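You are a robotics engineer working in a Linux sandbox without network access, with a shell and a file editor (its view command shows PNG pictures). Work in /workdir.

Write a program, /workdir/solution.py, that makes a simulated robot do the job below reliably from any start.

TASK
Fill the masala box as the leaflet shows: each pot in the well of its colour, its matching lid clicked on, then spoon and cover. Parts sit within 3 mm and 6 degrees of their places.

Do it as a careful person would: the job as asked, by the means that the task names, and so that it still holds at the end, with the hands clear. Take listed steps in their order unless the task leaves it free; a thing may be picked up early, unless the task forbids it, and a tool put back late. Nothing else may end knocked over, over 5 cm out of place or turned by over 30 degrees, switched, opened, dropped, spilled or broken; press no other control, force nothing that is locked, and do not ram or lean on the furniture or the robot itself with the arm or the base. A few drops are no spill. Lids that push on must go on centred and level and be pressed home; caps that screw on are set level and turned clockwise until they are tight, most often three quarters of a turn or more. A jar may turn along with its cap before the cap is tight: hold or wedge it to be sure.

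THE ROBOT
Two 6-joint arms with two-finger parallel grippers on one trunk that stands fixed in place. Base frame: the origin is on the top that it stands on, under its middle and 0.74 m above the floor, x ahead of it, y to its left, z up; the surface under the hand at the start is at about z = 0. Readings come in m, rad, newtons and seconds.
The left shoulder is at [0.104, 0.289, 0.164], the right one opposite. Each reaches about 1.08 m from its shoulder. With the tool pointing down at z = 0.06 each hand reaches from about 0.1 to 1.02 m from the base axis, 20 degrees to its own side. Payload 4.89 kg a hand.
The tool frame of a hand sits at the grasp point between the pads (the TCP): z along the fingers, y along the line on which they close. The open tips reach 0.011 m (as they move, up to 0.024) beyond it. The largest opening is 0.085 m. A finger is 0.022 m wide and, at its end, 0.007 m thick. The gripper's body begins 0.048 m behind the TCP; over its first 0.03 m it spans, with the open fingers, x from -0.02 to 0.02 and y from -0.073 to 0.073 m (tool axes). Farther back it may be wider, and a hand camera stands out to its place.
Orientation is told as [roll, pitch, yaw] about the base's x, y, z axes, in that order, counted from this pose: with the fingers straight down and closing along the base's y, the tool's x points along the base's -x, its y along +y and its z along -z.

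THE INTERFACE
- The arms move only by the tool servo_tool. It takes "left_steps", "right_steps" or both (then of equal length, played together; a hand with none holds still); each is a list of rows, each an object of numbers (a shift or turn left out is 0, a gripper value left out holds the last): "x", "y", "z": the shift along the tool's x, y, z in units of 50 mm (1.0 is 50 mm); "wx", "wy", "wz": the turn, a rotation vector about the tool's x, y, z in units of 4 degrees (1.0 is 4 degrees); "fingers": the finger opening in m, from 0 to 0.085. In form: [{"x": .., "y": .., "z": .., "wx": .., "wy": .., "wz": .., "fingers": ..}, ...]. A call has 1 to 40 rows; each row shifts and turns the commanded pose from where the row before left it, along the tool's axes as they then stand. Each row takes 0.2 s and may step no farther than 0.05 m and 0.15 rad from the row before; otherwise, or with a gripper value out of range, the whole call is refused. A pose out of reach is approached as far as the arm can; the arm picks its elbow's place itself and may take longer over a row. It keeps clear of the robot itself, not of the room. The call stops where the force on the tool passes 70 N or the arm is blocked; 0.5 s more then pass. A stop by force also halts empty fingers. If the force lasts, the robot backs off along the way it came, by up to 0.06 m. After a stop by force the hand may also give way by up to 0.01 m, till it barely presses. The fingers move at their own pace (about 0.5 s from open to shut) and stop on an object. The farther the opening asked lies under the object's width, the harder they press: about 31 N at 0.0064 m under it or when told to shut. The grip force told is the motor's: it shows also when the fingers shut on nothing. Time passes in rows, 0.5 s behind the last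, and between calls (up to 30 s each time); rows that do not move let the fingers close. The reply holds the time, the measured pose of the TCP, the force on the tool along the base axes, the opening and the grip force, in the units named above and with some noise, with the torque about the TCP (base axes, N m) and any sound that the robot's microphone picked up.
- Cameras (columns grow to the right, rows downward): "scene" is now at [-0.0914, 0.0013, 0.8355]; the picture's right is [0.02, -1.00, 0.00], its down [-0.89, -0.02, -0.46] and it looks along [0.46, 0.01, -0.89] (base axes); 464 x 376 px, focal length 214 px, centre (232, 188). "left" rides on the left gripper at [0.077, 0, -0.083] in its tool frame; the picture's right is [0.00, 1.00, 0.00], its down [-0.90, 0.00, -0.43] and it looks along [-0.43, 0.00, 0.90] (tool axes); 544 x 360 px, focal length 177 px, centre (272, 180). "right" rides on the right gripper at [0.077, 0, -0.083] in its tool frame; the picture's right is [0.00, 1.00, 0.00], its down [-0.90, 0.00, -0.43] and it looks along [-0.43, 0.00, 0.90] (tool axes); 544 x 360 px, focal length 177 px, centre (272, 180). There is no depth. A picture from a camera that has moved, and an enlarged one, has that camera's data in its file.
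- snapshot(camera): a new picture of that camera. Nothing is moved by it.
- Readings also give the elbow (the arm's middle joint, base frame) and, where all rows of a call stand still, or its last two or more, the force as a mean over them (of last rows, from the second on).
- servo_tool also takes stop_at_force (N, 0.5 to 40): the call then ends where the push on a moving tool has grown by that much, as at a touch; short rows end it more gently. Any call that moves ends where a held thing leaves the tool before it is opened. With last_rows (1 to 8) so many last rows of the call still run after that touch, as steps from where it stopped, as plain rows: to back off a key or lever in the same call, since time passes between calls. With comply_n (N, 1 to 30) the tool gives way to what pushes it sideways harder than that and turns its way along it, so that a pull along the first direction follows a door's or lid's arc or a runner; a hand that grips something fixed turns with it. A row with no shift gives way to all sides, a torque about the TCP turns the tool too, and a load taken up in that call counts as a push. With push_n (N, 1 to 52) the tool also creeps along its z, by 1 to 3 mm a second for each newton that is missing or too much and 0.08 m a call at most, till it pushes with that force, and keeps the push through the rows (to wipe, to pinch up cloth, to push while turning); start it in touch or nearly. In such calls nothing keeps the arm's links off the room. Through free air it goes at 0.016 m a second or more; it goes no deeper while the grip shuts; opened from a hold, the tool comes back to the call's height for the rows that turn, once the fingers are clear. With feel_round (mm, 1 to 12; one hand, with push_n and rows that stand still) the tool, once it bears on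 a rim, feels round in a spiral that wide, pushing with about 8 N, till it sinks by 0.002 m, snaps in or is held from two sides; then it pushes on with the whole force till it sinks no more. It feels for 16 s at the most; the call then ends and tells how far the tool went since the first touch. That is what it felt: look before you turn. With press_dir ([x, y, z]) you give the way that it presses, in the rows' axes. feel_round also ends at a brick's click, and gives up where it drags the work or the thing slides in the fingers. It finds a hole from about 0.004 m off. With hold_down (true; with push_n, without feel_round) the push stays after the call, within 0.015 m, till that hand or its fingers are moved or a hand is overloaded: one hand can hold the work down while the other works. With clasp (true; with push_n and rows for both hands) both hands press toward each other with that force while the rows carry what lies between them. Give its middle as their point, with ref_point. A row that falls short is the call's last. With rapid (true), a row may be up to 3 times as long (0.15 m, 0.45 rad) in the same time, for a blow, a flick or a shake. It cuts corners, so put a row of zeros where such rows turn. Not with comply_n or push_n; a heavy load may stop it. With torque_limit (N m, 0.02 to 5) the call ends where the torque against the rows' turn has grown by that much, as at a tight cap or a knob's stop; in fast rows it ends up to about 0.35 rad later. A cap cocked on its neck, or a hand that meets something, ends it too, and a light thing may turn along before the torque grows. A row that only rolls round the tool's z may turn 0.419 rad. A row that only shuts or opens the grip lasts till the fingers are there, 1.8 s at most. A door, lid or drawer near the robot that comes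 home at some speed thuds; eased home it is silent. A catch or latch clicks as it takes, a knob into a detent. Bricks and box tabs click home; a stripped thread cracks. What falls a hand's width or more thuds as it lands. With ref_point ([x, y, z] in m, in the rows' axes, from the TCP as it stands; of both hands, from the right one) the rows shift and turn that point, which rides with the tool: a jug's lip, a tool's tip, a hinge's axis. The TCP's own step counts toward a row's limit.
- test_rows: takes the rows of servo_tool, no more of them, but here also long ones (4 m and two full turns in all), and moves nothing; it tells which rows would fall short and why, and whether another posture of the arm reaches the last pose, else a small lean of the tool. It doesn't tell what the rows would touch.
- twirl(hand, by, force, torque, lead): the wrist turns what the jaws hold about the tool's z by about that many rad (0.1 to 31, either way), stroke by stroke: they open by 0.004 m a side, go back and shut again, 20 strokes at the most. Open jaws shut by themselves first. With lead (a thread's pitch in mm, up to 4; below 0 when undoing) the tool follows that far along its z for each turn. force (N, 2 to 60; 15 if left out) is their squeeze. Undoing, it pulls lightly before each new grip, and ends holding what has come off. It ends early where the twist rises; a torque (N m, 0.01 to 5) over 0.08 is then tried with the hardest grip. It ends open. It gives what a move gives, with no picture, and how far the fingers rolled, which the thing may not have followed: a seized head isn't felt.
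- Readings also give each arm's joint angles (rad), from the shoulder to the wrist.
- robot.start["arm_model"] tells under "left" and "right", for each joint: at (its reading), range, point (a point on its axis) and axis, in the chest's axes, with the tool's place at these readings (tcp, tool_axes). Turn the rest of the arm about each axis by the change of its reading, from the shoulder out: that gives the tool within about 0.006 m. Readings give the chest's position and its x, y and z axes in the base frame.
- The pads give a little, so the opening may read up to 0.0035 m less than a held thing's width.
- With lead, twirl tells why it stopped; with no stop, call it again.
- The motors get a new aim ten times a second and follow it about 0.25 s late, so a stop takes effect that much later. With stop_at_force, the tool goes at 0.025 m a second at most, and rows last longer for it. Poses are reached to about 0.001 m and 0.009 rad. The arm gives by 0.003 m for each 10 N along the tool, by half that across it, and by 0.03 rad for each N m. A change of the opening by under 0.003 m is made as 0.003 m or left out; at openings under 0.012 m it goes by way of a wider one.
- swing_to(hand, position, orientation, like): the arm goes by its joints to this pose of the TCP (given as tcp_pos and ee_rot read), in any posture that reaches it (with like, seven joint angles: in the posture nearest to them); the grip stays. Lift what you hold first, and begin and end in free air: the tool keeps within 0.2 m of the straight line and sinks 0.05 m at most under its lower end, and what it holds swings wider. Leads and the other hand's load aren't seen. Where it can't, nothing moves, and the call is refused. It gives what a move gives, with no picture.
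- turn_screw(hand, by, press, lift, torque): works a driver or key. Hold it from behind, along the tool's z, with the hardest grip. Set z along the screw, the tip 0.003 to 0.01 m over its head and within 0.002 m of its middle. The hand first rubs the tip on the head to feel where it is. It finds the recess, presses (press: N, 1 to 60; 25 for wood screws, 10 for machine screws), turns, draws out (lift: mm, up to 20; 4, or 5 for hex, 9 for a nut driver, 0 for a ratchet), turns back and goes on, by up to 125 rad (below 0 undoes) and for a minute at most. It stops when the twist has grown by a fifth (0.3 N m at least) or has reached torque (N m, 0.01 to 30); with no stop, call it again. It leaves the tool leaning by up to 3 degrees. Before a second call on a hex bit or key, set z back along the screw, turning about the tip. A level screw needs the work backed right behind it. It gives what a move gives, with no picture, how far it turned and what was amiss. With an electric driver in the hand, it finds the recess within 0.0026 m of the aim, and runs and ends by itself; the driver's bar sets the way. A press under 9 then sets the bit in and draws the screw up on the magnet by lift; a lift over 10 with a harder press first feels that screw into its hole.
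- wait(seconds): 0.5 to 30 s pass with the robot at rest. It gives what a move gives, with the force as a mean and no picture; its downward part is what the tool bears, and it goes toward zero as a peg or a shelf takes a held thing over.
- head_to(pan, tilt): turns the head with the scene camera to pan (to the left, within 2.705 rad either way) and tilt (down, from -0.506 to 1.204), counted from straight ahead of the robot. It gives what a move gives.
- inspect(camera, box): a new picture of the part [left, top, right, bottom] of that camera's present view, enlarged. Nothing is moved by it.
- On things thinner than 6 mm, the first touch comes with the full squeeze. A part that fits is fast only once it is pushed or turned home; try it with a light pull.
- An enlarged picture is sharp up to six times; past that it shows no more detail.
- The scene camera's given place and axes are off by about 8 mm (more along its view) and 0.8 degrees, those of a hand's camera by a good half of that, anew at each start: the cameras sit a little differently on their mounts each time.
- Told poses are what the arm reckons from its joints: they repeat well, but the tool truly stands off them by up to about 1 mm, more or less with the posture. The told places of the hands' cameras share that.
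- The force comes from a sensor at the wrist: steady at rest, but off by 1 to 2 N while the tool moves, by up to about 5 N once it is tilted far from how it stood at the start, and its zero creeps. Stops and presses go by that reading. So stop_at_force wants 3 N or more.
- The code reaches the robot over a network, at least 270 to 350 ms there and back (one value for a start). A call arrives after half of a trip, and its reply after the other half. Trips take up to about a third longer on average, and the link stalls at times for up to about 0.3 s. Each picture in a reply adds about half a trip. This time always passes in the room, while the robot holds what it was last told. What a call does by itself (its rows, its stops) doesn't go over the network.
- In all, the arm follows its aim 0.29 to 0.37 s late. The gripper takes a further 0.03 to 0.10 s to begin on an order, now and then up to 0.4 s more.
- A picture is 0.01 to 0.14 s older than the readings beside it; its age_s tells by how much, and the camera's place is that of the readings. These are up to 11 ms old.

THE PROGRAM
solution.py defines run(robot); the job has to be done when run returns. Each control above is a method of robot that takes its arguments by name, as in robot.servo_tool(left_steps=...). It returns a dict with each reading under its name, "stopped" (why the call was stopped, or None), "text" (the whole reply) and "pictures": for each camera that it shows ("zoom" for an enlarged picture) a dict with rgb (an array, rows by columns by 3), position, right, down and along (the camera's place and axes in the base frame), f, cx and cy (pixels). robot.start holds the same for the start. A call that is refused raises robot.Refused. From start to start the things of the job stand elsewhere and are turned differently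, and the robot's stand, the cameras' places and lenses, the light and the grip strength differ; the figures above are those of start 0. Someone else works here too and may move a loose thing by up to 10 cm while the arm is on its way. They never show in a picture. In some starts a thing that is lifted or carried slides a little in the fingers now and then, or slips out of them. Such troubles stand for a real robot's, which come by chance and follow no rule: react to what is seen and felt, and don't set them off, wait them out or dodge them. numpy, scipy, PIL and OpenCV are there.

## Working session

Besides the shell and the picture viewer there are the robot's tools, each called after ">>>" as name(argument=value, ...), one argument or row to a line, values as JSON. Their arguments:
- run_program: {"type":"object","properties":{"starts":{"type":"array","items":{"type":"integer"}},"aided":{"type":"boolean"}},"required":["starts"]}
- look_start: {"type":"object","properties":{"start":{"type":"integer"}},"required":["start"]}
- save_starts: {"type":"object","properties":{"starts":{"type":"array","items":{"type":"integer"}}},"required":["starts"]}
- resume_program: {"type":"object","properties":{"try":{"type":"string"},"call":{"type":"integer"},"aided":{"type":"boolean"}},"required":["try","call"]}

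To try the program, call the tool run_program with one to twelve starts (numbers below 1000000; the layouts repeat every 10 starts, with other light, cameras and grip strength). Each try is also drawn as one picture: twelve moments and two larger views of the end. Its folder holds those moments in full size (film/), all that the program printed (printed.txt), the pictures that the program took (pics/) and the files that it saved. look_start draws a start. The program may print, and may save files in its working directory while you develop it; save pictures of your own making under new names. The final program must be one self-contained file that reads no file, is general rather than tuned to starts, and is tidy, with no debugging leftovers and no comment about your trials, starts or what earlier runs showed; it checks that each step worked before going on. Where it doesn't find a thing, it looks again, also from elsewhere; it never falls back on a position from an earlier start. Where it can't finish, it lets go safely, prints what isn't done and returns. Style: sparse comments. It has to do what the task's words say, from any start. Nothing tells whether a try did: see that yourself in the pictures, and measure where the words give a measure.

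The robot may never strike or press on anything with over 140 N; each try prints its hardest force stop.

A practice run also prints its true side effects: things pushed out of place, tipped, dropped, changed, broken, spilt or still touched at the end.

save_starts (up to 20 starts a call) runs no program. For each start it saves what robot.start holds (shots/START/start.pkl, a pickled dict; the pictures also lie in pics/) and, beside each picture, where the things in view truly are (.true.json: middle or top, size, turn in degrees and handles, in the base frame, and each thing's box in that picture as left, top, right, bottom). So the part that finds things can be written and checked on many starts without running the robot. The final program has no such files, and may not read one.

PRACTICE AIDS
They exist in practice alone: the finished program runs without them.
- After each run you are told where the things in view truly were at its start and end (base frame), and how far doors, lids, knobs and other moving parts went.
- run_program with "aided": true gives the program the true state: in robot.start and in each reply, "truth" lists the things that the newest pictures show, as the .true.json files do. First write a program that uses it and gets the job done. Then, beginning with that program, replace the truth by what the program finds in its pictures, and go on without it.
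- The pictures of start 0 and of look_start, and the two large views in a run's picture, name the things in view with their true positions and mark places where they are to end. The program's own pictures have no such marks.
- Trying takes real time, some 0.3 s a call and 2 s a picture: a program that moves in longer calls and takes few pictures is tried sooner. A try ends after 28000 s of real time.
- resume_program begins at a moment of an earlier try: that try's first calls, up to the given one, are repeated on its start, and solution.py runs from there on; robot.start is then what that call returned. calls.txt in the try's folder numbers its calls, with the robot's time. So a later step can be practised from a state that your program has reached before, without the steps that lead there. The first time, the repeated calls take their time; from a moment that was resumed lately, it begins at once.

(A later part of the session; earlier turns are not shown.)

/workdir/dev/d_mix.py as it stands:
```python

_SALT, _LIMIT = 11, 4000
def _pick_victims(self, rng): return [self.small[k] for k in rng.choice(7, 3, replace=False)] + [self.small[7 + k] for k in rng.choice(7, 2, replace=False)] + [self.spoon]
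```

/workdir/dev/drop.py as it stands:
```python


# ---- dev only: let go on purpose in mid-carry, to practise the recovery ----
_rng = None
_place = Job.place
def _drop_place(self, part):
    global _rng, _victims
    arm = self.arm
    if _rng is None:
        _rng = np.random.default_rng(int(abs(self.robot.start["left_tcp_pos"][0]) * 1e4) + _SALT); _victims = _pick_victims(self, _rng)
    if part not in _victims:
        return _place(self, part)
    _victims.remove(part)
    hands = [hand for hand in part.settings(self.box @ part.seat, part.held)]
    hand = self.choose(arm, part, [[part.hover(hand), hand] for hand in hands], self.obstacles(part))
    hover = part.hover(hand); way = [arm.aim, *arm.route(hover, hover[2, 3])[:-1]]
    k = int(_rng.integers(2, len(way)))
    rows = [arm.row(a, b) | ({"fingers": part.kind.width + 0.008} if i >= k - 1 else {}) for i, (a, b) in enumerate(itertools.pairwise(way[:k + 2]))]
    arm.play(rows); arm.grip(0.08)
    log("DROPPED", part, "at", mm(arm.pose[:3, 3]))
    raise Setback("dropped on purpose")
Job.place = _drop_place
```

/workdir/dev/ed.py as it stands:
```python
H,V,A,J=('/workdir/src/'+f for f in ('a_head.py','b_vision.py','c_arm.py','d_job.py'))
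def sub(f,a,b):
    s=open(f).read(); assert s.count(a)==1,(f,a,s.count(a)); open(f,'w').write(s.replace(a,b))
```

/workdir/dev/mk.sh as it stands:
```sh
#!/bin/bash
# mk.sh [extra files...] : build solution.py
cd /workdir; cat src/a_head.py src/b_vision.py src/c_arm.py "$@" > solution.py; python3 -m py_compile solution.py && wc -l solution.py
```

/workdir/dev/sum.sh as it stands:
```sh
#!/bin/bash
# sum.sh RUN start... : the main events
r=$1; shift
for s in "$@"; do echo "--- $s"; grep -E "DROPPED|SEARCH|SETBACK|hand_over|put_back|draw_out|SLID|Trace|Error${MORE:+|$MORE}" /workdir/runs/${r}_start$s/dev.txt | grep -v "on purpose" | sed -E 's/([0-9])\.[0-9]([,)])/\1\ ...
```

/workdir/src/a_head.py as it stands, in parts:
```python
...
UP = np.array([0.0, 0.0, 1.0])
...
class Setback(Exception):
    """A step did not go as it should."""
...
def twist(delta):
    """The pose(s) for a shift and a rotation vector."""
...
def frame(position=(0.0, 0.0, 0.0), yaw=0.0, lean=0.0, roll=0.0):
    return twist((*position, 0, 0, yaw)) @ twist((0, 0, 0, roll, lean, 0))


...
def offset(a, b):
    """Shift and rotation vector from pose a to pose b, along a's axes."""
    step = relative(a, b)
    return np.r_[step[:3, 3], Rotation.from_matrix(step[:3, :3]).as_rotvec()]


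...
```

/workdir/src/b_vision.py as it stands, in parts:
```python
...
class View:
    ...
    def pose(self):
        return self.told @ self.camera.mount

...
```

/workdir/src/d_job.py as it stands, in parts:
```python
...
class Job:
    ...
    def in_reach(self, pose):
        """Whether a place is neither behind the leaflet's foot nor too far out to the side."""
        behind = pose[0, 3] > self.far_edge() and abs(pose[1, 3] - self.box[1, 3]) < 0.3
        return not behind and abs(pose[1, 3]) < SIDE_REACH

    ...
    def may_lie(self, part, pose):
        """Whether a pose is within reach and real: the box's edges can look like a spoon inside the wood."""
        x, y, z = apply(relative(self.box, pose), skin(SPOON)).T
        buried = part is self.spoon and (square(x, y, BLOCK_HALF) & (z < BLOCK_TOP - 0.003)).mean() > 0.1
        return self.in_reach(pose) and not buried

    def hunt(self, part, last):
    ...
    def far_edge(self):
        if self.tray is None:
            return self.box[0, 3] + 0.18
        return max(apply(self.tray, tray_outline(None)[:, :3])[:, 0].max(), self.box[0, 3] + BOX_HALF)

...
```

```bash
cd /workdir; python3 - <<'EOF'
p='dev/drop.py'; s=open(p).read()
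s=s.replace("    k = int(_rng.integers(2, len(way)))\n","""    dense = way[:1]
    for a, b in itertools.pairwise(way):
        d = offset(a, b); n = int(max(np.linalg.norm(d[:3]) / 0.049, np.linalg.norm(d[3:]) / 0.14)) + 1
        dense += [a @ twist(d * (j + 1) / n) for j in range(n)]
    way = dense
    k = int(_rng.integers(2, len(way)))
""")
open(p,'w').write(s)
EOF
dev/mk.sh src/d_job.py dev/wrap.py
```

```text
1698 solution.py
```

>>> run_program(
  starts=[221,222,223,225,226,228],
  aided=true,
)

```text
start 221: the program ran to its end; ended at 779 s after 410 calls; force stops 0; side effects: none; picture: runs/038_start221/film.png
truly, at the start (base frame, m): masala box base middle [0.208, -0.109, 0.022], turned 96.0 degrees; turmeric pot middle [0.409, 0.279, 0.027], turned -90.0 degrees; chilli pot middle [0.338, 0.357, 0.027], turned -90.0 degrees; fenugreek pot middle [0.409, 0.123, 0.027], turned -90.0 degrees; cumin pot middle [0.338, 0.201, 0.027], turned -90.0 degrees; mustard pot middle [0.425, 0.366, 0.027], turned -42.0 degrees; salt pot middle [0.338, 0.279, 0.027], turned -90.0 degrees; rock salt pot middle [0.409, 0.201, 0.027], turned -90.0 degrees; wooden spice spoon middle [0.251, 0.352, 0.011], turned -1.0 degrees; masala box cover middle [0.34, -0.457, 0.042], turned 96.0 degrees; yellow spice lid middle [0.197, 0.201, 0.01], turned 90.0 degrees; red spice lid middle [0.268, 0.123, 0.01], turned 90.0 degrees; green spice lid middle [0.338, 0.123, 0.01], turned 90.0 degrees; brown spice lid middle [0.074, 0.272, 0.006], turned -175.0 degrees; black spice lid middle [0.268, 0.201, 0.01], turned 90.0 degrees; white spice lid middle [0.197, 0.123, 0.01], turned 90.0 degrees
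truly, at the end (base frame, m): masala box base middle [0.206, -0.111, 0.022], turned 96.0 degrees; turmeric pot middle [0.145, -0.185, 0.043], turned -98.0 degrees; chilli pot middle [0.137, -0.119, 0.043], turned -129.0 degrees; fenugreek pot middle [0.13, -0.053, 0.043], turned -129.0 degrees; cumin pot middle [0.211, -0.177, 0.043], turned -99.0 degrees; mustard pot middle [0.203, -0.112, 0.043], turned -66.0 degrees; salt pot middle [0.195, -0.045, 0.043], turned -127.0 degrees; rock salt pot middle [0.276, -0.169, 0.043], turned -99.0 degrees; wooden spice spoon middle [0.268, -0.069, 0.045], turned 97.0 degrees; masala box cover middle [0.207, -0.11, 0.062], turned 97.0 degrees; yellow spice lid middle [0.145, -0.185, 0.063], turned 62.0 degrees; red spice lid middle [0.137, -0.119, 0.063], turned 76.0 degrees; green spice lid middle [0.13, -0.053, 0.063], turned 1.0 degrees; brown spice lid middle [0.211, -0.177, 0.063], turned -99.0 degrees; black spice lid middle [0.203, -0.112, 0.063], turned 50.0 degrees; white spice lid middle [0.195, -0.044, 0.064], turned 87.0 degrees
The box is filled and covered.

start 222: the program ran to its end; ended at 663 s after 363 calls; force stops 0; side effects: none; picture: runs/038_start222/film.png
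truly, at the start (base frame, m): masala box base middle [0.27, -0.085, 0.022], turned -70.0 degrees; turmeric pot middle [0.409, 0.279, 0.027], turned -90.0 degrees; chilli pot middle [0.338, 0.357, 0.027], turned -90.0 degrees; fenugreek pot middle [0.409, 0.123, 0.027], turned -90.0 degrees; cumin pot middle [0.338, 0.201, 0.027], turned -90.0 degrees; mustard pot middle [0.424, 0.356, 0.027], turned 8.0 degrees; salt pot middle [0.338, 0.279, 0.027], turned -90.0 degrees; rock salt pot middle [0.42, 0.189, 0.027], turned 17.0 degrees; wooden spice spoon middle [0.232, 0.357, 0.011], turned 0.0 degrees; masala box cover middle [0.305, -0.428, 0.042], turned 99.0 degrees; yellow spice lid middle [0.197, 0.201, 0.01], turned 90.0 degrees; red spice lid middle [0.268, 0.123, 0.01], turned 90.0 degrees; green spice lid middle [0.338, 0.123, 0.01], turned 90.0 degrees; brown spice lid middle [0.047, 0.261, 0.006], turned -85.0 degrees; black spice lid middle [0.268, 0.201, 0.01], turned 90.0 degrees; white spice lid middle [0.197, 0.123, 0.01], turned 90.0 degrees
truly, at the end (base frame, m): masala box base middle [0.27, -0.085, 0.022], turned -70.0 degrees; turmeric pot middle [0.312, 0.002, 0.043], turned -92.0 degrees; chilli pot middle [0.335, -0.061, 0.043], turned -114.0 degrees; fenugreek pot middle [0.359, -0.122, 0.043], turned -145.0 degrees; cumin pot middle [0.251, -0.023, 0.043], turned -99.0 degrees; mustard pot middle [0.273, -0.084, 0.043], turned -16.0 degrees; salt pot middle [0.298, -0.146, 0.043], turned -115.0 degrees; rock salt pot middle [0.189, -0.045, 0.043], turned 7.0 degrees; wooden spice spoon middle [0.22, -0.14, 0.045], turned -70.0 degrees; masala box cover middle [0.27, -0.085, 0.062], turned 110.0 degrees; yellow spice lid middle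 [0.312, 0.002, 0.063], turned 90.0 degrees; red spice lid middle [0.335, -0.061, 0.063], turned 116.0 degrees; green spice lid middle [0.359, -0.122, 0.063], turned 116.0 degrees; brown spice lid middle [0.251, -0.023, 0.063], turned -38.0 degrees; black spice lid middle [0.273, -0.084, 0.063], turned 65.0 degrees; white spice lid middle [0.298, -0.146, 0.063], turned 41.0 degrees
The box is filled and covered.

start 223: the program ran to its end; ended at 670 s after 362 calls; force stops 0; side effects: none; picture: runs/038_start223/film.png
truly, at the start (base frame, m): masala box base middle [0.291, 0.089, 0.022], turned -86.0 degrees; turmeric pot middle [0.45, 0.435, 0.027], turned -89.0 degrees; chilli pot middle [0.378, 0.512, 0.027], turned -89.0 degrees; fenugreek pot middle [0.454, 0.279, 0.027], turned -89.0 degrees; cumin pot middle [0.382, 0.356, 0.027], turned -89.0 degrees; mustard pot middle [0.449, 0.513, 0.027], turned -89.0 degrees; salt pot middle [0.38, 0.434, 0.027], turned -89.0 degrees; rock salt pot middle [0.452, 0.357, 0.027], turned -89.0 degrees; wooden spice spoon middle [0.272, 0.509, 0.011], turned 1.0 degrees; masala box cover middle [0.276, -0.201, 0.042], turned -78.0 degrees; yellow spice lid middle [0.24, 0.353, 0.01], turned 91.0 degrees; red spice lid middle [0.313, 0.276, 0.01], turned 91.0 degrees; green spice lid middle [0.383, 0.278, 0.01], turned 91.0 degrees; brown spice lid middle [0.165, 0.514, 0.006], turned -151.0 degrees; black spice lid middle [0.311, 0.354, 0.01], turned 91.0 degrees; white spice lid middle [0.242, 0.275, 0.01], turned 91.0 degrees
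truly, at the end (base frame, m): masala box base middle [0.291, 0.089, 0.022], turned -86.0 degrees; turmeric pot middle [0.358, 0.16, 0.043], turned -85.0 degrees; chilli pot middle [0.362, 0.094, 0.043], turned -130.0 degrees; fenugreek pot middle [0.366, 0.028, 0.043], turned -130.0 degrees; cumin pot middle [0.292, 0.156, 0.043], turned -85.0 degrees; mustard pot middle [0.296, 0.089, 0.043], turned -130.0 degrees; salt pot middle [0.3, 0.024, 0.043], turned -119.0 degrees; rock salt pot middle [0.226, 0.151, 0.043], turned -85.0 degrees; wooden spice spoon middle [0.228, 0.049, 0.045], turned -86.0 degrees; masala box cover middle [0.29, 0.089, 0.062], turned -86.0 degrees; yellow spice lid middle [0.358, 0.16, 0.063], turned 110.0 degrees; red spice lid middle [0.362, 0.094, 0.063], turned 104.0 degrees; green spice lid middle [0.366, 0.028, 0.063], turned 90.0 degrees; brown spice lid middle [0.292, 0.156, 0.063], turned -158.0 degrees; black spice lid middle [0.296, 0.089, 0.063], turned 50.0 degrees; white spice lid middle [0.3, 0.024, 0.063], turned 165.0 degrees
The box is filled and covered.

start 225: the program ran to its end; ended at 758 s after 399 calls; force stops 0; side effects: none; picture: runs/038_start225/film.png
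truly, at the start (base frame, m): masala box base middle [0.253, -0.039, 0.022], turned -82.0 degrees; turmeric pot middle [0.409, 0.329, 0.027], turned -90.0 degrees; chilli pot middle [0.338, 0.394, 0.027], turned -177.0 degrees; fenugreek pot middle [0.426, 0.181, 0.027], turned 81.0 degrees; cumin pot middle [0.338, 0.251, 0.027], turned -90.0 degrees; mustard pot middle [0.409, 0.407, 0.027], turned -90.0 degrees; salt pot middle [0.338, 0.329, 0.027], turned -90.0 degrees; rock salt pot middle [0.409, 0.251, 0.027], turned -90.0 degrees; wooden spice spoon middle [0.232, 0.407, 0.011], turned 0.0 degrees; masala box cover middle [0.317, -0.338, 0.042], turned -91.0 degrees; yellow spice lid middle [0.197, 0.251, 0.01], turned 90.0 degrees; red spice lid middle [0.268, 0.173, 0.01], turned 90.0 degrees; green spice lid middle [0.338, 0.173, 0.01], turned 90.0 degrees; black spice lid middle [0.268, 0.251, 0.01], turned 90.0 degrees; white spice lid middle [0.197, 0.173, 0.01], turned 90.0 degrees; pink spice lid middle [0.256, 0.343, 0.01], turned -173.0 degrees
truly, at the end (base frame, m): masala box base middle [0.253, -0.039, 0.022], turned -82.0 degrees; turmeric pot middle [0.315, 0.035, 0.043], turned -97.0 degrees; chilli pot middle [0.323, -0.03, 0.043], turned 107.0 degrees; fenugreek pot middle [0.332, -0.096, 0.043], turned 53.0 degrees; cumin pot middle [0.249, 0.026, 0.043], turned -97.0 degrees; mustard pot middle [0.257, -0.039, 0.043], turned -121.0 degrees; salt pot middle [0.267, -0.105, 0.043], turned -131.0 degrees; rock salt pot middle [0.183, 0.018, 0.043], turned -97.0 degrees; wooden spice spoon middle [0.191, -0.083, 0.045], turned -83.0 degrees; masala box cover middle [0.253, -0.039, 0.062], turned -83.0 degrees; yellow spice lid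 middle [0.315, 0.035, 0.063], turned 79.0 degrees; red spice lid middle [0.323, -0.03, 0.063], turned 107.0 degrees; green spice lid middle [0.332, -0.096, 0.063], turned 2.0 degrees; brown spice lid middle [0.249, 0.026, 0.063], turned 53.0 degrees; black spice lid middle [0.257, -0.039, 0.063], turned 36.0 degrees; white spice lid middle [0.267, -0.105, 0.063], turned 28.0 degrees
The box is filled and covered.

start 226: the program ran to its end; ended at 755 s after 390 calls; force stops 0; side effects: none; picture: runs/038_start226/film.png
truly, at the start (base frame, m): masala box base middle [0.204, -0.022, 0.022], turned 86.0 degrees; turmeric pot middle [0.459, 0.329, 0.027], turned -90.0 degrees; chilli pot middle [0.388, 0.407, 0.027], turned -90.0 degrees; fenugreek pot middle [0.459, 0.173, 0.027], turned -90.0 degrees; cumin pot middle [0.388, 0.251, 0.027], turned -90.0 degrees; mustard pot middle [0.477, 0.4, 0.027], turned -123.0 degrees; salt pot middle [0.388, 0.329, 0.027], turned -90.0 degrees; rock salt pot middle [0.459, 0.251, 0.027], turned -90.0 degrees; wooden spice spoon middle [0.299, 0.413, 0.011], turned 167.0 degrees; masala box cover middle [0.338, -0.384, 0.042], turned 0.0 degrees; yellow spice lid middle [0.247, 0.251, 0.01], turned 90.0 degrees; red spice lid middle [0.318, 0.173, 0.01], turned 90.0 degrees; green spice lid middle [0.388, 0.173, 0.01], turned 90.0 degrees; black spice lid middle [0.318, 0.251, 0.01], turned 90.0 degrees; white spice lid middle [0.247, 0.173, 0.01], turned 90.0 degrees; pink spice lid middle [0.318, 0.329, 0.01], turned 90.0 degrees
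truly, at the end (base frame, m): masala box base middle [0.204, -0.022, 0.022], turned 86.0 degrees; turmeric pot middle [0.13, -0.084, 0.043], turned -92.0 degrees; chilli pot middle [0.134, -0.018, 0.043], turned -124.0 degrees; fenugreek pot middle [0.138, 0.048, 0.043], turned -139.0 degrees; cumin pot middle [0.196, -0.089, 0.043], turned -93.0 degrees; mustard pot middle [0.2, -0.022, 0.043], turned -172.0 degrees; salt pot middle [0.205, 0.044, 0.043], turned -139.0 degrees; rock salt pot middle [0.261, -0.093, 0.043], turned -94.0 degrees; wooden spice spoon middle [0.272, 0.008, 0.045], turned 86.0 degrees; masala box cover middle [0.204, -0.022, 0.062], turned -4.0 degrees; yellow spice lid middle [0.13, -0.084, 0.063], turned 51.0 degrees; red spice lid middle [0.134, -0.018, 0.063], turned -9.0 degrees; green spice lid middle [0.138, 0.048, 0.063], turned 106.0 degrees; brown spice lid middle [0.196, -0.089, 0.063], turned -21.0 degrees; black spice lid middle [0.2, -0.022, 0.063], turned 41.0 degrees; white spice lid middle [0.205, 0.044, 0.063], turned 171.0 degrees
The box is filled and covered.

start 228: the program ran to its end; ended at 654 s after 359 calls; force stops 0; side effects: none; picture: runs/038_start228/film.png
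truly, at the start (base frame, m): masala box base middle [0.286, -0.031, 0.022], turned 98.0 degrees; turmeric pot middle [0.459, 0.329, 0.027], turned -90.0 degrees; chilli pot middle [0.388, 0.419, 0.027], turned 114.0 degrees; fenugreek pot middle [0.459, 0.173, 0.027], turned -90.0 degrees; cumin pot middle [0.388, 0.251, 0.027], turned -90.0 degrees; mustard pot middle [0.459, 0.407, 0.027], turned -90.0 degrees; salt pot middle [0.388, 0.329, 0.027], turned -90.0 degrees; rock salt pot middle [0.459, 0.251, 0.027], turned -90.0 degrees; wooden spice spoon middle [0.282, 0.407, 0.011], turned 0.0 degrees; masala box cover middle [0.38, -0.386, 0.042], turned -93.0 degrees; yellow spice lid middle [0.247, 0.251, 0.01], turned 90.0 degrees; red spice lid middle [0.318, 0.173, 0.01], turned 90.0 degrees; green spice lid middle [0.388, 0.173, 0.01], turned 90.0 degrees; brown spice lid middle [0.138, 0.275, 0.006], turned -146.0 degrees; black spice lid middle [0.318, 0.251, 0.01], turned 90.0 degrees; white spice lid middle [0.247, 0.173, 0.01], turned 90.0 degrees
truly, at the end (base frame, m): masala box base middle [0.286, -0.032, 0.022], turned 98.0 degrees; turmeric pot middle [0.227, -0.107, 0.043], turned -96.0 degrees; chilli pot middle [0.217, -0.043, 0.043], turned 78.0 degrees; fenugreek pot middle [0.208, 0.024, 0.043], turned -127.0 degrees; cumin pot middle [0.293, -0.098, 0.043], turned -96.0 degrees; mustard pot middle [0.282, -0.033, 0.043], turned -126.0 degrees; salt pot middle [0.274, 0.033, 0.043], turned -127.0 degrees; rock salt pot middle [0.358, -0.088, 0.043], turned -97.0 degrees; wooden spice spoon middle [0.347, 0.014, 0.045], turned 98.0 degrees; masala box cover middle [0.287, -0.031, 0.062], turned -82.0 degrees; yellow spice lid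 middle [0.227, -0.107, 0.063], turned 108.0 degrees; red spice lid middle [0.217, -0.043, 0.063], turned 93.0 degrees; green spice lid middle [0.208, 0.024, 0.063], turned 92.0 degrees; brown spice lid middle [0.293, -0.098, 0.063], turned -153.0 degrees; black spice lid middle [0.282, -0.033, 0.063], turned 54.0 degrees; white spice lid middle [0.274, 0.033, 0.063], turned 14.0 degrees
The box is filled and covered.
```

```bash
cd /workdir; W=130 dev/sum.sh 038 221 222 223 225 226 228; for s in 221 222 223 225 226 228; do echo "$s feel $(grep -c feel_round runs/038_start$s/dev.txt) | lid closing z/Fz: $(grep -E 'mv l 1  .*gap 0.05[12]' runs/038_start$s/dev.txt | sed -E 's/.*,([-0-9.]+)\) .*, ([-0-9.]+)\].*/\1\/\2/' | awk -F/ '$1<40' | tr '\n' ' ')"; done; grep -E "track .*box|feel_round|== attend| over | down " runs/038_start221/dev.txt | awk '/track/{split($0,a,"moved"); gsub(/[()]/,"",a[2]); split(a[2],b,","); if (b[1]^2+b[2]^2>0.8) print; next} /feel_round/{print}' | cut -c1-220
```

```text
--- 221
[227 432s] SETBACK the green lid does not sit in its place
[256 482s] SETBACK the brown lid is not where it was
--- 222
[244 449s] SLID brown lid (-0,0,-2,-0,-0,0) true (253,-23,67) f56 y-39 t9
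[286 520s] SLID white lid (-1,0,2,-0,-0,-0) true (351,-154,89) f82 y41 t0
--- 223
--- 225
[120 222s] SETBACK the left hand did not arrive (stopped in row 5 (left hand): the held thing left the tool; the commanded pose is
[151 275s] SEARCH 6s black pot (409,403) 0 v142 6 (408,403,26)t0 (408,403,26)t0 true (409,405,27) f4 y-93 t0
[321 609s] SLID white lid (-1,0,1,0,0,-0) true (315,-125,89) f82 y28 t0
--- 226
[52 104s] SETBACK the fingers met something beside the yellow pot
[56 110s] SETBACK the yellow pot is not where it was
--- 228
[282 512s] SLID white lid (-1,-0,1,-0,-0,0) true (317,1,90) f83 y14 t1
221 feel 3 | lid closing z/Fz: 27.7/-0.1 26.5/0.1 25.9/0.3 24.8/0.1 26.4/-0.1 27.7/0.7 28.6/0.1 
222 feel 1 | lid closing z/Fz: 28.7/1.0 26.7/0.8 26.8/0.7 25.1/0.8 26.0/1.0 28.2/-0.1 28.3/1.4 
223 feel 1 | lid closing z/Fz: 29.5/4.5 26.3/-0.1 25.8/-0.3 25.9/4.7 28.4/-0.3 28.6/-0.3 29.1/-0.6 
225 feel 1 | lid closing z/Fz: 28.7/0.2 26.4/-0.2 26.9/0.5 26.0/-0.6 27.7/0.5 28.6/0.5 28.1/0.2 
226 feel 0 | lid closing z/Fz: 27.1/0.4 26.2/0.7 26.3/0.7 24.8/0.9 26.4/0.5 26.7/0.5 27.8/0.8 
228 feel 0 | lid closing z/Fz: 27.1/-0.1 26.8/0.0 26.3/0.6 24.4/0.4 27.2/0.0 28.4/-0.6 27.8/0.1 
[146 289s]    mv l 3 push_n=8 feel_round=2 press_dir=[ 0. -0.  1.] (194.6,-46.4,68.2) 0.01 0.00 -0.65 F [0.2, -0.1, 0.1] gap 0.0461 37.7 STOP it sank and bears again, or is held from two sides; the commanded pose is now 
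[149 292s]   track 149 box (206.2,-108.3,0.0)y96.4 t0.0 q0.66 moved (-1.8,0.4,0.0)
[160 311s]   track 160 box (206.6,-109.7,0.0)y96.3 t0.0 q0.76 moved (0.4,-1.4,0.0)
[181 351s]    mv l 3 push_n=8 feel_round=2 press_dir=[-0.17  0.    0.99] (145.5,-184.9,82.1) -0.00 0.16 -0.67 F [0.2, 0.2, 1.3] gap 0.052 37.4 STOP it sank and bears again, or is held from two sides; the commanded pose i
[227 432s]   track 227 box (204.5,-108.6,0.0)y96.4 t0.0 q0.64 moved (-1.7,1.3,0.0)
[231 440s]   track 229 box (206.3,-109.6,0.0)y96.4 t0.0 q0.69 moved (1.9,-1.1,0.0)
[315 601s]    mv l 3 push_n=8 feel_round=2 press_dir=[-0. -0.  1.] (203.5,-113.5,80.7) 0.01 -0.01 -0.70 F [2.2, 1.8, 5.0] gap 0.0528 37.5  {'the left tool went since the first touch': '[-0.0011, -0.0008, 0.0001]'}
```

```bash
cd /workdir; grep -E "^\[(4[7-9]|5[0-7]) " runs/038_start226/dev.txt | grep -v "     fit" | cut -c1-190; cd dev; python3 vw.py 3 0.9 038_start226 50 56
```

```text
[47 88s]  stock 7s tray (352.8,290.7,0.0)y0.1 t0.0 lost: 
[48 88s]  chose 1s left (458.6,329.8,51.6)y0.0 t0.0 room (6.9) r (408.6) rel 0
[49 99s]    mv l 6  (458.9,329.3,123.6) -0.00 0.00 0.01 F [-0.9, -0.4, 0.6] gap 0.0573 0.0  
[50 99s]   fit 50  (458.3,329.8,3.9)y0.0 t0.0 q0.70 n128 moved (-0.3,-0.0,-0.1)
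[51 103s]    mv l 2 stop_at_force=5 (459.3,329.3,73.9) -0.00 0.00 0.01 F [-0.3, -0.9, 1.4] gap 0.0573 0.0  
[52 104s]    mv l 8 stop_at_force=4 (459.6,329.2,69.1) 0.00 0.00 0.01 F [-0.3, -0.3, 1.9] gap 0.0576 0.4 STOP touch 
[52 104s] SETBACK the fingers met something beside the yellow pot
[53 106s]    mv l 5  (458.4,329.2,141.2) 0.00 -0.00 -0.00 F [-0.4, 0.4, -0.1] gap 0.0573 0.1  
[53 106s] == attend yellow pot
[54 106s]  chose 1s left (458.3,329.8,51.6)y-20.0 t0.0 room (7.9) r (408.3) rel 0
[55 110s]    mv l 6  (458.6,329.2,123.7) -0.00 0.00 -0.36 F [-0.8, -0.2, 0.6] gap 0.0573 0.1  
[56 110s]   fit 56  (457.3,332.8,5.9)y0.0 t0.0 q0.13 n128 moved (-1.0,3.0,1.9)
[56 110s] SETBACK the yellow pot is not where it was
[56 110s] == attend yellow pot
[56 110s] == survey 2
[56 110s] == audit
[57 116s]    mv l 19  (220.6,-13.0,180.0) 0.00 -0.00 0.39 F [-0.6, -0.3, 0.4] gap 0.0852 0.0  
```

View /workdir/v/a.png

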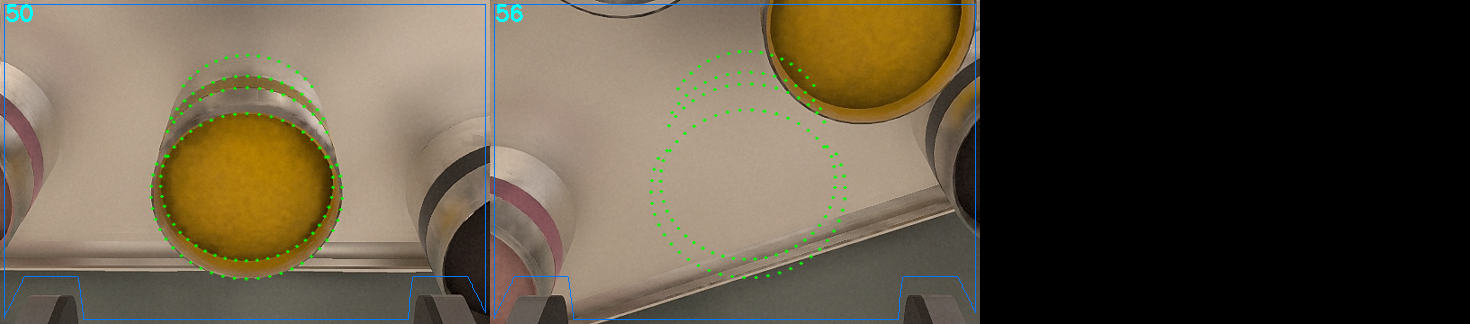

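```bash
cd /workdir; dev/mk.sh src/d_job.py dev/wrap.py dev/drop.py dev/d_mix.py
```

```text
1728 solution.py
```

>>> run_program(
  starts=[210,217,233,236,238,239],
  aided=true,
)

```text
start 210: the program ran to its end; ended at 1669 s after 780 calls; force stops 0; side effects: none; picture: runs/039_start210/film.png
truly, at the start (base frame, m): masala box base middle [0.331, -0.008, 0.022], turned -178.0 degrees; turmeric pot middle [0.459, 0.329, 0.027], turned -90.0 degrees; chilli pot middle [0.388, 0.407, 0.027], turned -90.0 degrees; fenugreek pot middle [0.459, 0.173, 0.027], turned -90.0 degrees; cumin pot middle [0.388, 0.251, 0.027], turned -90.0 degrees; mustard pot middle [0.459, 0.407, 0.027], turned -90.0 degrees; salt pot middle [0.388, 0.329, 0.027], turned -90.0 degrees; rock salt pot middle [0.459, 0.251, 0.027], turned -90.0 degrees; wooden spice spoon middle [0.282, 0.407, 0.011], turned 0.0 degrees; masala box cover middle [0.354, -0.297, 0.042], turned -90.0 degrees; yellow spice lid middle [0.247, 0.251, 0.01], turned 90.0 degrees; red spice lid middle [0.318, 0.173, 0.01], turned 90.0 degrees; green spice lid middle [0.388, 0.173, 0.01], turned 90.0 degrees; black spice lid middle [0.318, 0.251, 0.01], turned 90.0 degrees; white spice lid middle [0.249, 0.163, 0.01], turned -84.0 degrees; pink spice lid middle [0.284, 0.337, 0.01], turned -117.0 degrees
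truly, at the end (base frame, m): masala box base middle [0.331, -0.008, 0.022], turned -178.0 degrees; turmeric pot middle [0.399, -0.075, 0.043], turned -125.0 degrees; chilli pot middle [0.333, -0.078, 0.043], turned -90.0 degrees; fenugreek pot middle [0.267, -0.079, 0.043], turned -89.0 degrees; cumin pot middle [0.397, -0.01, 0.043], turned -140.0 degrees; mustard pot middle [0.331, -0.012, 0.043], turned -118.0 degrees; salt pot middle [0.265, -0.014, 0.043], turned -133.0 degrees; rock salt pot middle [0.394, 0.055, 0.043], turned -133.0 degrees; wooden spice spoon middle [0.294, 0.057, 0.045], turned -178.0 degrees; masala box cover middle [0.331, -0.007, 0.062], turned -88.0 degrees; yellow spice lid middle [0.399, -0.075, 0.063], turned 42.0 degrees; red spice lid middle [0.333, -0.078, 0.063], turned 41.0 degrees; green spice lid middle [0.267, -0.079, 0.063], turned 42.0 degrees; brown spice lid middle [0.397, -0.01, 0.064], turned 127.0 degrees; black spice lid middle [0.331, -0.012, 0.063], turned 47.0 degrees; white spice lid middle [0.265, -0.014, 0.064], turned -113.0 degrees
The box is filled and covered.

start 217: the program ran to its end; ended at 1607 s after 747 calls; force stops 0; side effects: none; picture: runs/039_start217/film.png
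truly, at the start (base frame, m): masala box base middle [0.323, -0.065, 0.022], turned -90.0 degrees; turmeric pot middle [0.459, 0.279, 0.027], turned -90.0 degrees; chilli pot middle [0.388, 0.357, 0.027], turned -90.0 degrees; fenugreek pot middle [0.459, 0.123, 0.027], turned -90.0 degrees; cumin pot middle [0.388, 0.201, 0.027], turned -90.0 degrees; mustard pot middle [0.459, 0.357, 0.027], turned -90.0 degrees; salt pot middle [0.388, 0.279, 0.027], turned -90.0 degrees; rock salt pot middle [0.459, 0.201, 0.027], turned -90.0 degrees; wooden spice spoon middle [0.282, 0.357, 0.011], turned 0.0 degrees; masala box cover middle [0.338, -0.389, 0.042], turned 46.0 degrees; yellow spice lid middle [0.247, 0.201, 0.01], turned 90.0 degrees; red spice lid middle [0.318, 0.123, 0.01], turned 90.0 degrees; green spice lid middle [0.388, 0.123, 0.01], turned 90.0 degrees; black spice lid middle [0.318, 0.201, 0.01], turned 90.0 degrees; white spice lid middle [0.247, 0.123, 0.01], turned 90.0 degrees; pink spice lid middle [0.318, 0.279, 0.01], turned 90.0 degrees
truly, at the end (base frame, m): masala box base middle [0.323, -0.065, 0.022], turned -90.0 degrees; turmeric pot middle [0.393, 0.001, 0.043], turned -90.0 degrees; chilli pot middle [0.392, -0.066, 0.043], turned -126.0 degrees; fenugreek pot middle [0.393, -0.132, 0.043], turned -120.0 degrees; cumin pot middle [0.328, 0.0, 0.043], turned -90.0 degrees; mustard pot middle [0.328, -0.066, 0.043], turned -143.0 degrees; salt pot middle [0.328, -0.13, 0.043], turned -135.0 degrees; rock salt pot middle [0.261, 0.002, 0.043], turned -83.0 degrees; wooden spice spoon middle [0.257, -0.1, 0.045], turned -91.0 degrees; masala box cover middle [0.324, -0.064, 0.062], turned 90.0 degrees; yellow spice lid middle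 [0.393, 0.001, 0.063], turned 135.0 degrees; red spice lid middle [0.392, -0.066, 0.063], turned 76.0 degrees; green spice lid middle [0.393, -0.132, 0.063], turned -102.0 degrees; brown spice lid middle [0.328, 0.0, 0.063], turned 37.0 degrees; black spice lid middle [0.328, -0.066, 0.063], turned 135.0 degrees; white spice lid middle [0.328, -0.13, 0.063], turned 84.0 degrees
The box is filled and covered.

start 233: the program ran to its end; ended at 3122 s after 1078 calls; force stops 0; side effects: none; picture: runs/039_start233/film.png
truly, at the start (base frame, m): masala box base middle [0.291, 0.089, 0.022], turned -86.0 degrees; turmeric pot middle [0.45, 0.435, 0.027], turned -89.0 degrees; chilli pot middle [0.378, 0.512, 0.027], turned -89.0 degrees; fenugreek pot middle [0.454, 0.279, 0.027], turned -89.0 degrees; cumin pot middle [0.382, 0.356, 0.027], turned -89.0 degrees; mustard pot middle [0.449, 0.513, 0.027], turned -89.0 degrees; salt pot middle [0.38, 0.434, 0.027], turned -89.0 degrees; rock salt pot middle [0.452, 0.357, 0.027], turned -89.0 degrees; wooden spice spoon middle [0.272, 0.509, 0.011], turned 1.0 degrees; masala box cover middle [0.276, -0.201, 0.042], turned -78.0 degrees; yellow spice lid middle [0.24, 0.353, 0.01], turned 91.0 degrees; red spice lid middle [0.313, 0.276, 0.01], turned 91.0 degrees; green spice lid middle [0.383, 0.278, 0.01], turned 91.0 degrees; black spice lid middle [0.311, 0.354, 0.01], turned 91.0 degrees; white spice lid middle [0.242, 0.275, 0.01], turned 91.0 degrees; pink spice lid middle [0.309, 0.432, 0.01], turned 91.0 degrees
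truly, at the end (base frame, m): masala box base middle [0.291, 0.089, 0.022], turned -86.0 degrees; turmeric pot middle [0.357, 0.16, 0.043], turned -85.0 degrees; chilli pot middle [0.491, 0.167, 0.023], turned -90.0 degrees; fenugreek pot middle [0.454, 0.279, 0.027], turned -89.0 degrees; cumin pot middle [0.382, 0.356, 0.027], turned -89.0 degrees; mustard pot middle [0.449, 0.513, 0.027], turned -89.0 degrees; salt pot middle [0.38, 0.434, 0.027], turned -89.0 degrees; rock salt pot middle [0.452, 0.357, 0.027], turned -89.0 degrees; wooden spice spoon middle [0.272, 0.509, 0.011], turned 1.0 degrees; masala box cover middle [0.276, -0.201, 0.042], turned -78.0 degrees; yellow spice lid middle [0.24, 0.353, 0.01], turned 91.0 degrees; red spice lid middle [0.313, 0.276, 0.01], turned 91.0 degrees; green spice lid middle [0.383, 0.278, 0.01], turned 91.0 degrees; brown spice lid middle [0.165, 0.514, 0.006], turned -151.0 degrees; black spice lid middle [0.311, 0.354, 0.01], turned 91.0 degrees; white spice lid middle [0.242, 0.275, 0.01], turned 91.0 degrees
Stopped: dev limit. Not done: red pot, green pot, brown pot, black pot, white pot, pink pot, yellow lid, red lid, green lid, brown lid, black lid, white lid, pink lid, spoon, cover.

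start 236: the program ran to its end; ended at 1469 s after 686 calls; force stops 0; side effects: none; picture: runs/039_start236/film.png
truly, at the start (base frame, m): masala box base middle [0.204, -0.022, 0.022], turned 86.0 degrees; turmeric pot middle [0.459, 0.329, 0.027], turned -90.0 degrees; chilli pot middle [0.388, 0.407, 0.027], turned -90.0 degrees; fenugreek pot middle [0.459, 0.173, 0.027], turned -90.0 degrees; cumin pot middle [0.388, 0.251, 0.027], turned -90.0 degrees; mustard pot middle [0.477, 0.4, 0.027], turned -123.0 degrees; salt pot middle [0.388, 0.329, 0.027], turned -90.0 degrees; rock salt pot middle [0.459, 0.251, 0.027], turned -90.0 degrees; wooden spice spoon middle [0.299, 0.413, 0.011], turned 167.0 degrees; masala box cover middle [0.338, -0.384, 0.042], turned 0.0 degrees; yellow spice lid middle [0.247, 0.251, 0.01], turned 90.0 degrees; red spice lid middle [0.318, 0.173, 0.01], turned 90.0 degrees; green spice lid middle [0.388, 0.173, 0.01], turned 90.0 degrees; black spice lid middle [0.318, 0.251, 0.01], turned 90.0 degrees; white spice lid middle [0.247, 0.173, 0.01], turned 90.0 degrees; pink spice lid middle [0.318, 0.329, 0.01], turned 90.0 degrees
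truly, at the end (base frame, m): masala box base middle [0.204, -0.022, 0.022], turned 86.0 degrees; turmeric pot middle [0.131, -0.083, 0.043], turned -94.0 degrees; chilli pot middle [0.134, -0.018, 0.043], turned 54.0 degrees; fenugreek pot middle [0.14, 0.049, 0.043], turned -124.0 degrees; cumin pot middle [0.197, -0.087, 0.043], turned -64.0 degrees; mustard pot middle [0.2, -0.021, 0.043], turned -160.0 degrees; salt pot middle [0.206, 0.044, 0.043], turned -140.0 degrees; rock salt pot middle [0.262, -0.092, 0.043], turned -94.0 degrees; wooden spice spoon middle [0.272, 0.007, 0.045], turned 87.0 degrees; masala box cover middle [0.205, -0.022, 0.062], turned -4.0 degrees; yellow spice lid middle [0.131, -0.083, 0.063], turned 11.0 degrees; red spice lid middle [0.134, -0.018, 0.063], turned -22.0 degrees; green spice lid middle [0.14, 0.049, 0.063], turned 46.0 degrees; brown spice lid middle [0.197, -0.087, 0.063], turned 23.0 degrees; black spice lid middle [0.2, -0.021, 0.063], turned 130.0 degrees; white spice lid middle [0.206, 0.044, 0.063], turned 65.0 degrees
The box is filled and covered.

start 238: the program ran to its end; ended at 1593 s after 725 calls; force stops 0; side effects: none; picture: runs/039_start238/film.png
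truly, at the start (base frame, m): masala box base middle [0.286, -0.031, 0.022], turned 98.0 degrees; turmeric pot middle [0.459, 0.329, 0.027], turned -90.0 degrees; chilli pot middle [0.388, 0.419, 0.027], turned 114.0 degrees; fenugreek pot middle [0.459, 0.173, 0.027], turned -90.0 degrees; cumin pot middle [0.388, 0.251, 0.027], turned -90.0 degrees; mustard pot middle [0.459, 0.407, 0.027], turned -90.0 degrees; salt pot middle [0.388, 0.329, 0.027], turned -90.0 degrees; rock salt pot middle [0.459, 0.251, 0.027], turned -90.0 degrees; wooden spice spoon middle [0.282, 0.407, 0.011], turned 0.0 degrees; masala box cover middle [0.38, -0.386, 0.042], turned -93.0 degrees; yellow spice lid middle [0.247, 0.251, 0.01], turned 90.0 degrees; red spice lid middle [0.318, 0.173, 0.01], turned 90.0 degrees; green spice lid middle [0.388, 0.173, 0.01], turned 90.0 degrees; brown spice lid middle [0.138, 0.275, 0.006], turned -146.0 degrees; black spice lid middle [0.318, 0.251, 0.01], turned 90.0 degrees; white spice lid middle [0.247, 0.173, 0.01], turned 90.0 degrees
truly, at the end (base frame, m): masala box base middle [0.287, -0.032, 0.022], turned 98.0 degrees; turmeric pot middle [0.227, -0.108, 0.043], turned -91.0 degrees; chilli pot middle [0.218, -0.042, 0.043], turned -179.0 degrees; fenugreek pot middle [0.209, 0.023, 0.043], turned -121.0 degrees; cumin pot middle [0.292, -0.097, 0.043], turned -94.0 degrees; mustard pot middle [0.284, -0.032, 0.043], turned -160.0 degrees; salt pot middle [0.273, 0.033, 0.043], turned -117.0 degrees; rock salt pot middle [0.358, -0.088, 0.043], turned -97.0 degrees; wooden spice spoon middle [0.347, 0.012, 0.045], turned 98.0 degrees; masala box cover middle [0.287, -0.032, 0.062], turned -82.0 degrees; yellow spice lid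 middle [0.227, -0.108, 0.063], turned 27.0 degrees; red spice lid middle [0.218, -0.042, 0.063], turned 51.0 degrees; green spice lid middle [0.209, 0.023, 0.063], turned -20.0 degrees; brown spice lid middle [0.292, -0.097, 0.063], turned -109.0 degrees; black spice lid middle [0.284, -0.032, 0.063], turned 53.0 degrees; white spice lid middle [0.273, 0.033, 0.063], turned 88.0 degrees
The box is filled and covered.

start 239: the program ran to its end; ended at 1551 s after 722 calls; force stops 0; side effects: none; picture: runs/039_start239/film.png
truly, at the start (base frame, m): masala box base middle [0.316, 0.072, 0.022], turned -87.0 degrees; turmeric pot middle [0.459, 0.429, 0.027], turned -90.0 degrees; chilli pot middle [0.388, 0.507, 0.027], turned -90.0 degrees; fenugreek pot middle [0.459, 0.273, 0.027], turned -90.0 degrees; cumin pot middle [0.388, 0.351, 0.027], turned -90.0 degrees; mustard pot middle [0.462, 0.517, 0.027], turned 107.0 degrees; salt pot middle [0.388, 0.429, 0.027], turned -90.0 degrees; rock salt pot middle [0.459, 0.351, 0.027], turned -90.0 degrees; wooden spice spoon middle [0.282, 0.507, 0.011], turned 0.0 degrees; masala box cover middle [0.256, -0.23, 0.042], turned -175.0 degrees; yellow spice lid middle [0.247, 0.351, 0.01], turned 90.0 degrees; red spice lid middle [0.318, 0.273, 0.01], turned 90.0 degrees; green spice lid middle [0.388, 0.273, 0.01], turned 90.0 degrees; brown spice lid middle [0.247, 0.429, 0.01], turned 90.0 degrees; black spice lid middle [0.318, 0.351, 0.01], turned 90.0 degrees; white spice lid middle [0.247, 0.273, 0.01], turned 90.0 degrees
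truly, at the end (base frame, m): masala box base middle [0.316, 0.072, 0.022], turned -87.0 degrees; turmeric pot middle [0.382, 0.142, 0.043], turned -86.0 degrees; chilli pot middle [0.386, 0.075, 0.043], turned 83.0 degrees; fenugreek pot middle [0.388, 0.009, 0.043], turned -124.0 degrees; cumin pot middle [0.317, 0.137, 0.043], turned -87.0 degrees; mustard pot middle [0.321, 0.071, 0.043], turned 82.0 degrees; salt pot middle [0.324, 0.006, 0.043], turned -131.0 degrees; rock salt pot middle [0.251, 0.133, 0.043], turned -110.0 degrees; wooden spice spoon middle [0.252, 0.033, 0.045], turned -86.0 degrees; masala box cover middle [0.315, 0.071, 0.062], turned -176.0 degrees; yellow spice lid middle [0.382, 0.142, 0.063], turned 124.0 degrees; red spice lid middle [0.386, 0.075, 0.063], turned 88.0 degrees; green spice lid middle [0.388, 0.009, 0.063], turned 53.0 degrees; brown spice lid middle [0.317, 0.137, 0.063], turned 93.0 degrees; black spice lid middle [0.321, 0.071, 0.063], turned 49.0 degrees; white spice lid middle [0.324, 0.006, 0.063], turned 82.0 degrees
The box is filled and covered.
```

```bash
cd /workdir; W=140 MORE=chose dev/sum.sh 039 233 | head -n 28; grep -E "stock" runs/039_start233/dev.txt | head -n 2 | cut -c1-150; cd dev; N=$(grep -m1 "SEARCH" ../runs/039_start233/dev.txt | sed -E 's/.*views \[([0-9, ]+)\].*/\1/; s/,//g'); grep -m3 SEARCH ../runs/039_start233/dev.txt | cut -c1-100
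```

```text
--- 233
[48 86s] chose 1s left (451,434,51)y0.0 t0.0 room (12) r (391) rel 0
[56 109s] chose 0s left (356,158,67)y3.7 t0.2 room (8) r (396) rel -0
[64 123s] chose 1s left (378,511,51)y0.0 t0.0 room (12) r (331) rel 0
[72 140s] chose 0s left (360,93,67)y-41.3 t0.3 room (8) r (444) rel -0
[74 146s] DROPPED red pot at (398,89,131)
[105 202s] SEARCH 25s red pot (377,138) 0.144 v96 8 (361,93,25)t7 (360,94,25)t8 true (491,167,23) f-7 y-90 t90
[117 246s] SEARCH 6s red pot (364,94) 0 v108 0 true (491,167,23) f-7 y-90 t90
[129 272s] SEARCH 5s red pot (460,166) 0 v120 0 true (491,167,23) f-7 y-90 t90
[141 295s] SEARCH 25s red pot (499,138) 0.144 v132 6 (361,93,24)t4 (361,93,24)t5 true (491,167,23) f-7 y-90 t90
[153 339s] SEARCH 7s red pot (360,95) 0 v144 0 true (491,167,23) f-7 y-90 t90
[165 366s] SEARCH 23s red pot (487,329) 0.144 v156 0 true (491,167,23) f-7 y-90 t90
[177 409s] SEARCH 20s red pot (267,329) 0.144 v168 0 true (491,167,23) f-7 y-90 t90
[189 449s] SEARCH 24s red pot (157,138) 0.144 v180 0 true (491,167,23) f-7 y-90 t90
[201 493s] SEARCH 25s red pot (267,-51) 0.144 v192 0 true (491,167,23) f-7 y-90 t90
[213 538s] SEARCH 23s red pot (487,-51) 0.144 v204 0 true (491,167,23) f-7 y-90 t90
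[213 538s] SETBACK the red pot was not found
[253 651s] SEARCH 27s red pot (377,138) 0.144 v244 7 (360,94,25)t8 (360,94,25)t7 true (491,167,23) f-7 y-90 t90
[265 697s] SEARCH 7s red pot (359,97) 0 v256 0 true (491,167,23) f-7 y-90 t90
[277 723s] SEARCH 6s red pot (460,166) 0 v268 0 true (491,167,23) f-7 y-90 t90
[289 748s] SEARCH 26s red pot (499,138) 0.144 v280 6 (361,93,25)t5 (361,93,24)t3 true (491,167,23) f-7 y-90 t90
[301 792s] SEARCH 6s red pot (361,95) 0 v292 0 true (491,167,23) f-7 y-90 t90
[313 819s] SEARCH 24s red pot (487,329) 0.144 v304 0 true (491,167,23) f-7 y-90 t90
[325 862s] SEARCH 22s red pot (267,329) 0.144 v316 0 true (491,167,23) f-7 y-90 t90
[337 904s] SEARCH 26s red pot (157,138) 0.144 v328 0 true (491,167,23) f-7 y-90 t90
[349 950s] SEARCH 25s red pot (267,-51) 0.144 v340 0 true (491,167,23) f-7 y-90 t90
[361 995s] SEARCH 24s red pot (487,-51) 0.144 v352 0 true (491,167,23) f-7 y-90 t90
[361 995s] SETBACK the red pot was not found
[47 86s]  stock 7s tray (345.6,393.8,0.0)y1.3 t0.0 lost: 
[93 172s]  stock 7s tray (345.5,393.9,0.0)y1.3 t0.0 lost: red pot
[105 202s]  SEARCH 25s red pot (377.9,138.9) 0.144 views [96, 99, 102, 105] 8 (361.9,93.8,25.1)t7 (3
[117 246s]  SEARCH 6s red pot (364.6,94.6) 0 views [108, 111, 114, 117] 0 true (491.0,167.0,23.0) f-
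[129 272s]  SEARCH 5s red pot (460.7,166.4) 0 views [120, 123, 126, 129] 0 true (491.0,167.0,23.0) f
```

```bash
cd /workdir/dev; python3 vw.py 3 1.0 039_start233 96 99 102 120 123 126
```

```text
(no output)
```

View /workdir/v/a.png

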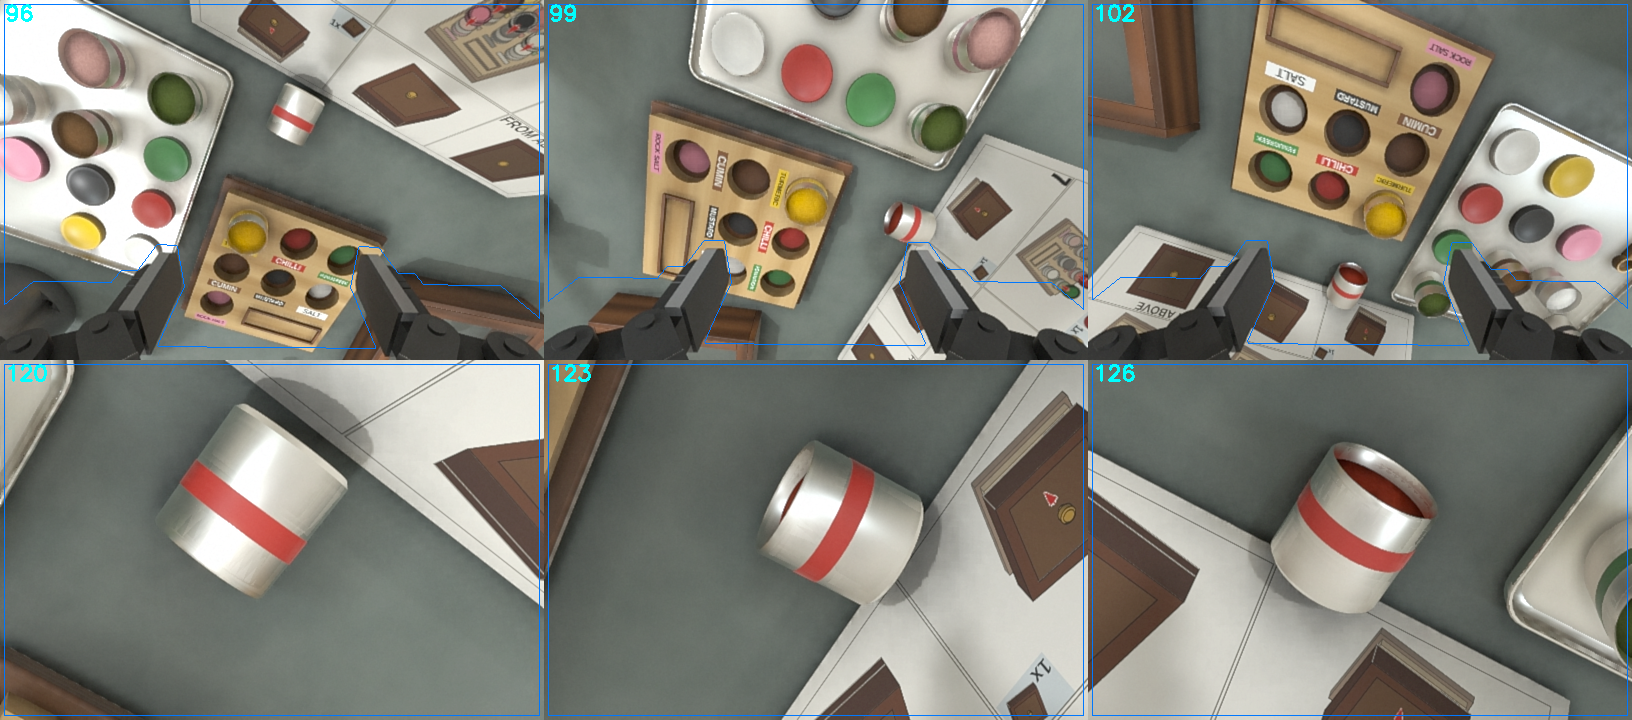

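```bash
cd /workdir; cat > /tmp/e.py <<'EOF'
from ed import *
sub(J, "behind = pose[0, 3] > self.far_edge() and", "behind = pose[0, 3] > self.far_edge() + 0.005 and")
sub(J, "        return self.in_reach(pose) and not buried\n", "        return self.in_reach(pose @ frame(part.kind.height / 2 * UP)) and not buried\n")
EOF
cd dev; PYTHONPATH=. python3 /tmp/e.py; cd ..; cat dev/d_stop.py; cat > dev/d_red.py <<'EOF'

_att2 = Job.attend
def _attend2(self, part):
    if self.pots["red"].done or _state["t"] > 1300: raise Setback("dev stop")
    return _att2(self, part)
Job.attend = _attend2
EOF
dev/mk.sh src/d_job.py dev/wrap.py dev/d_red.py; sed -n 73,77p runs/039_start233/calls.txt
```

```text
_att2 = Job.attend
def _attend2(self, part):
    if part is self.small[2]: raise Setback("dev stop")
    return _att2(self, part)
Job.attend = _attend2
1704 solution.py
73 144.3 s servo_tool
74 145.8 s servo_tool
75 149.4 s servo_tool
76 149.8 s inspect
77 153.8 s servo_tool
```

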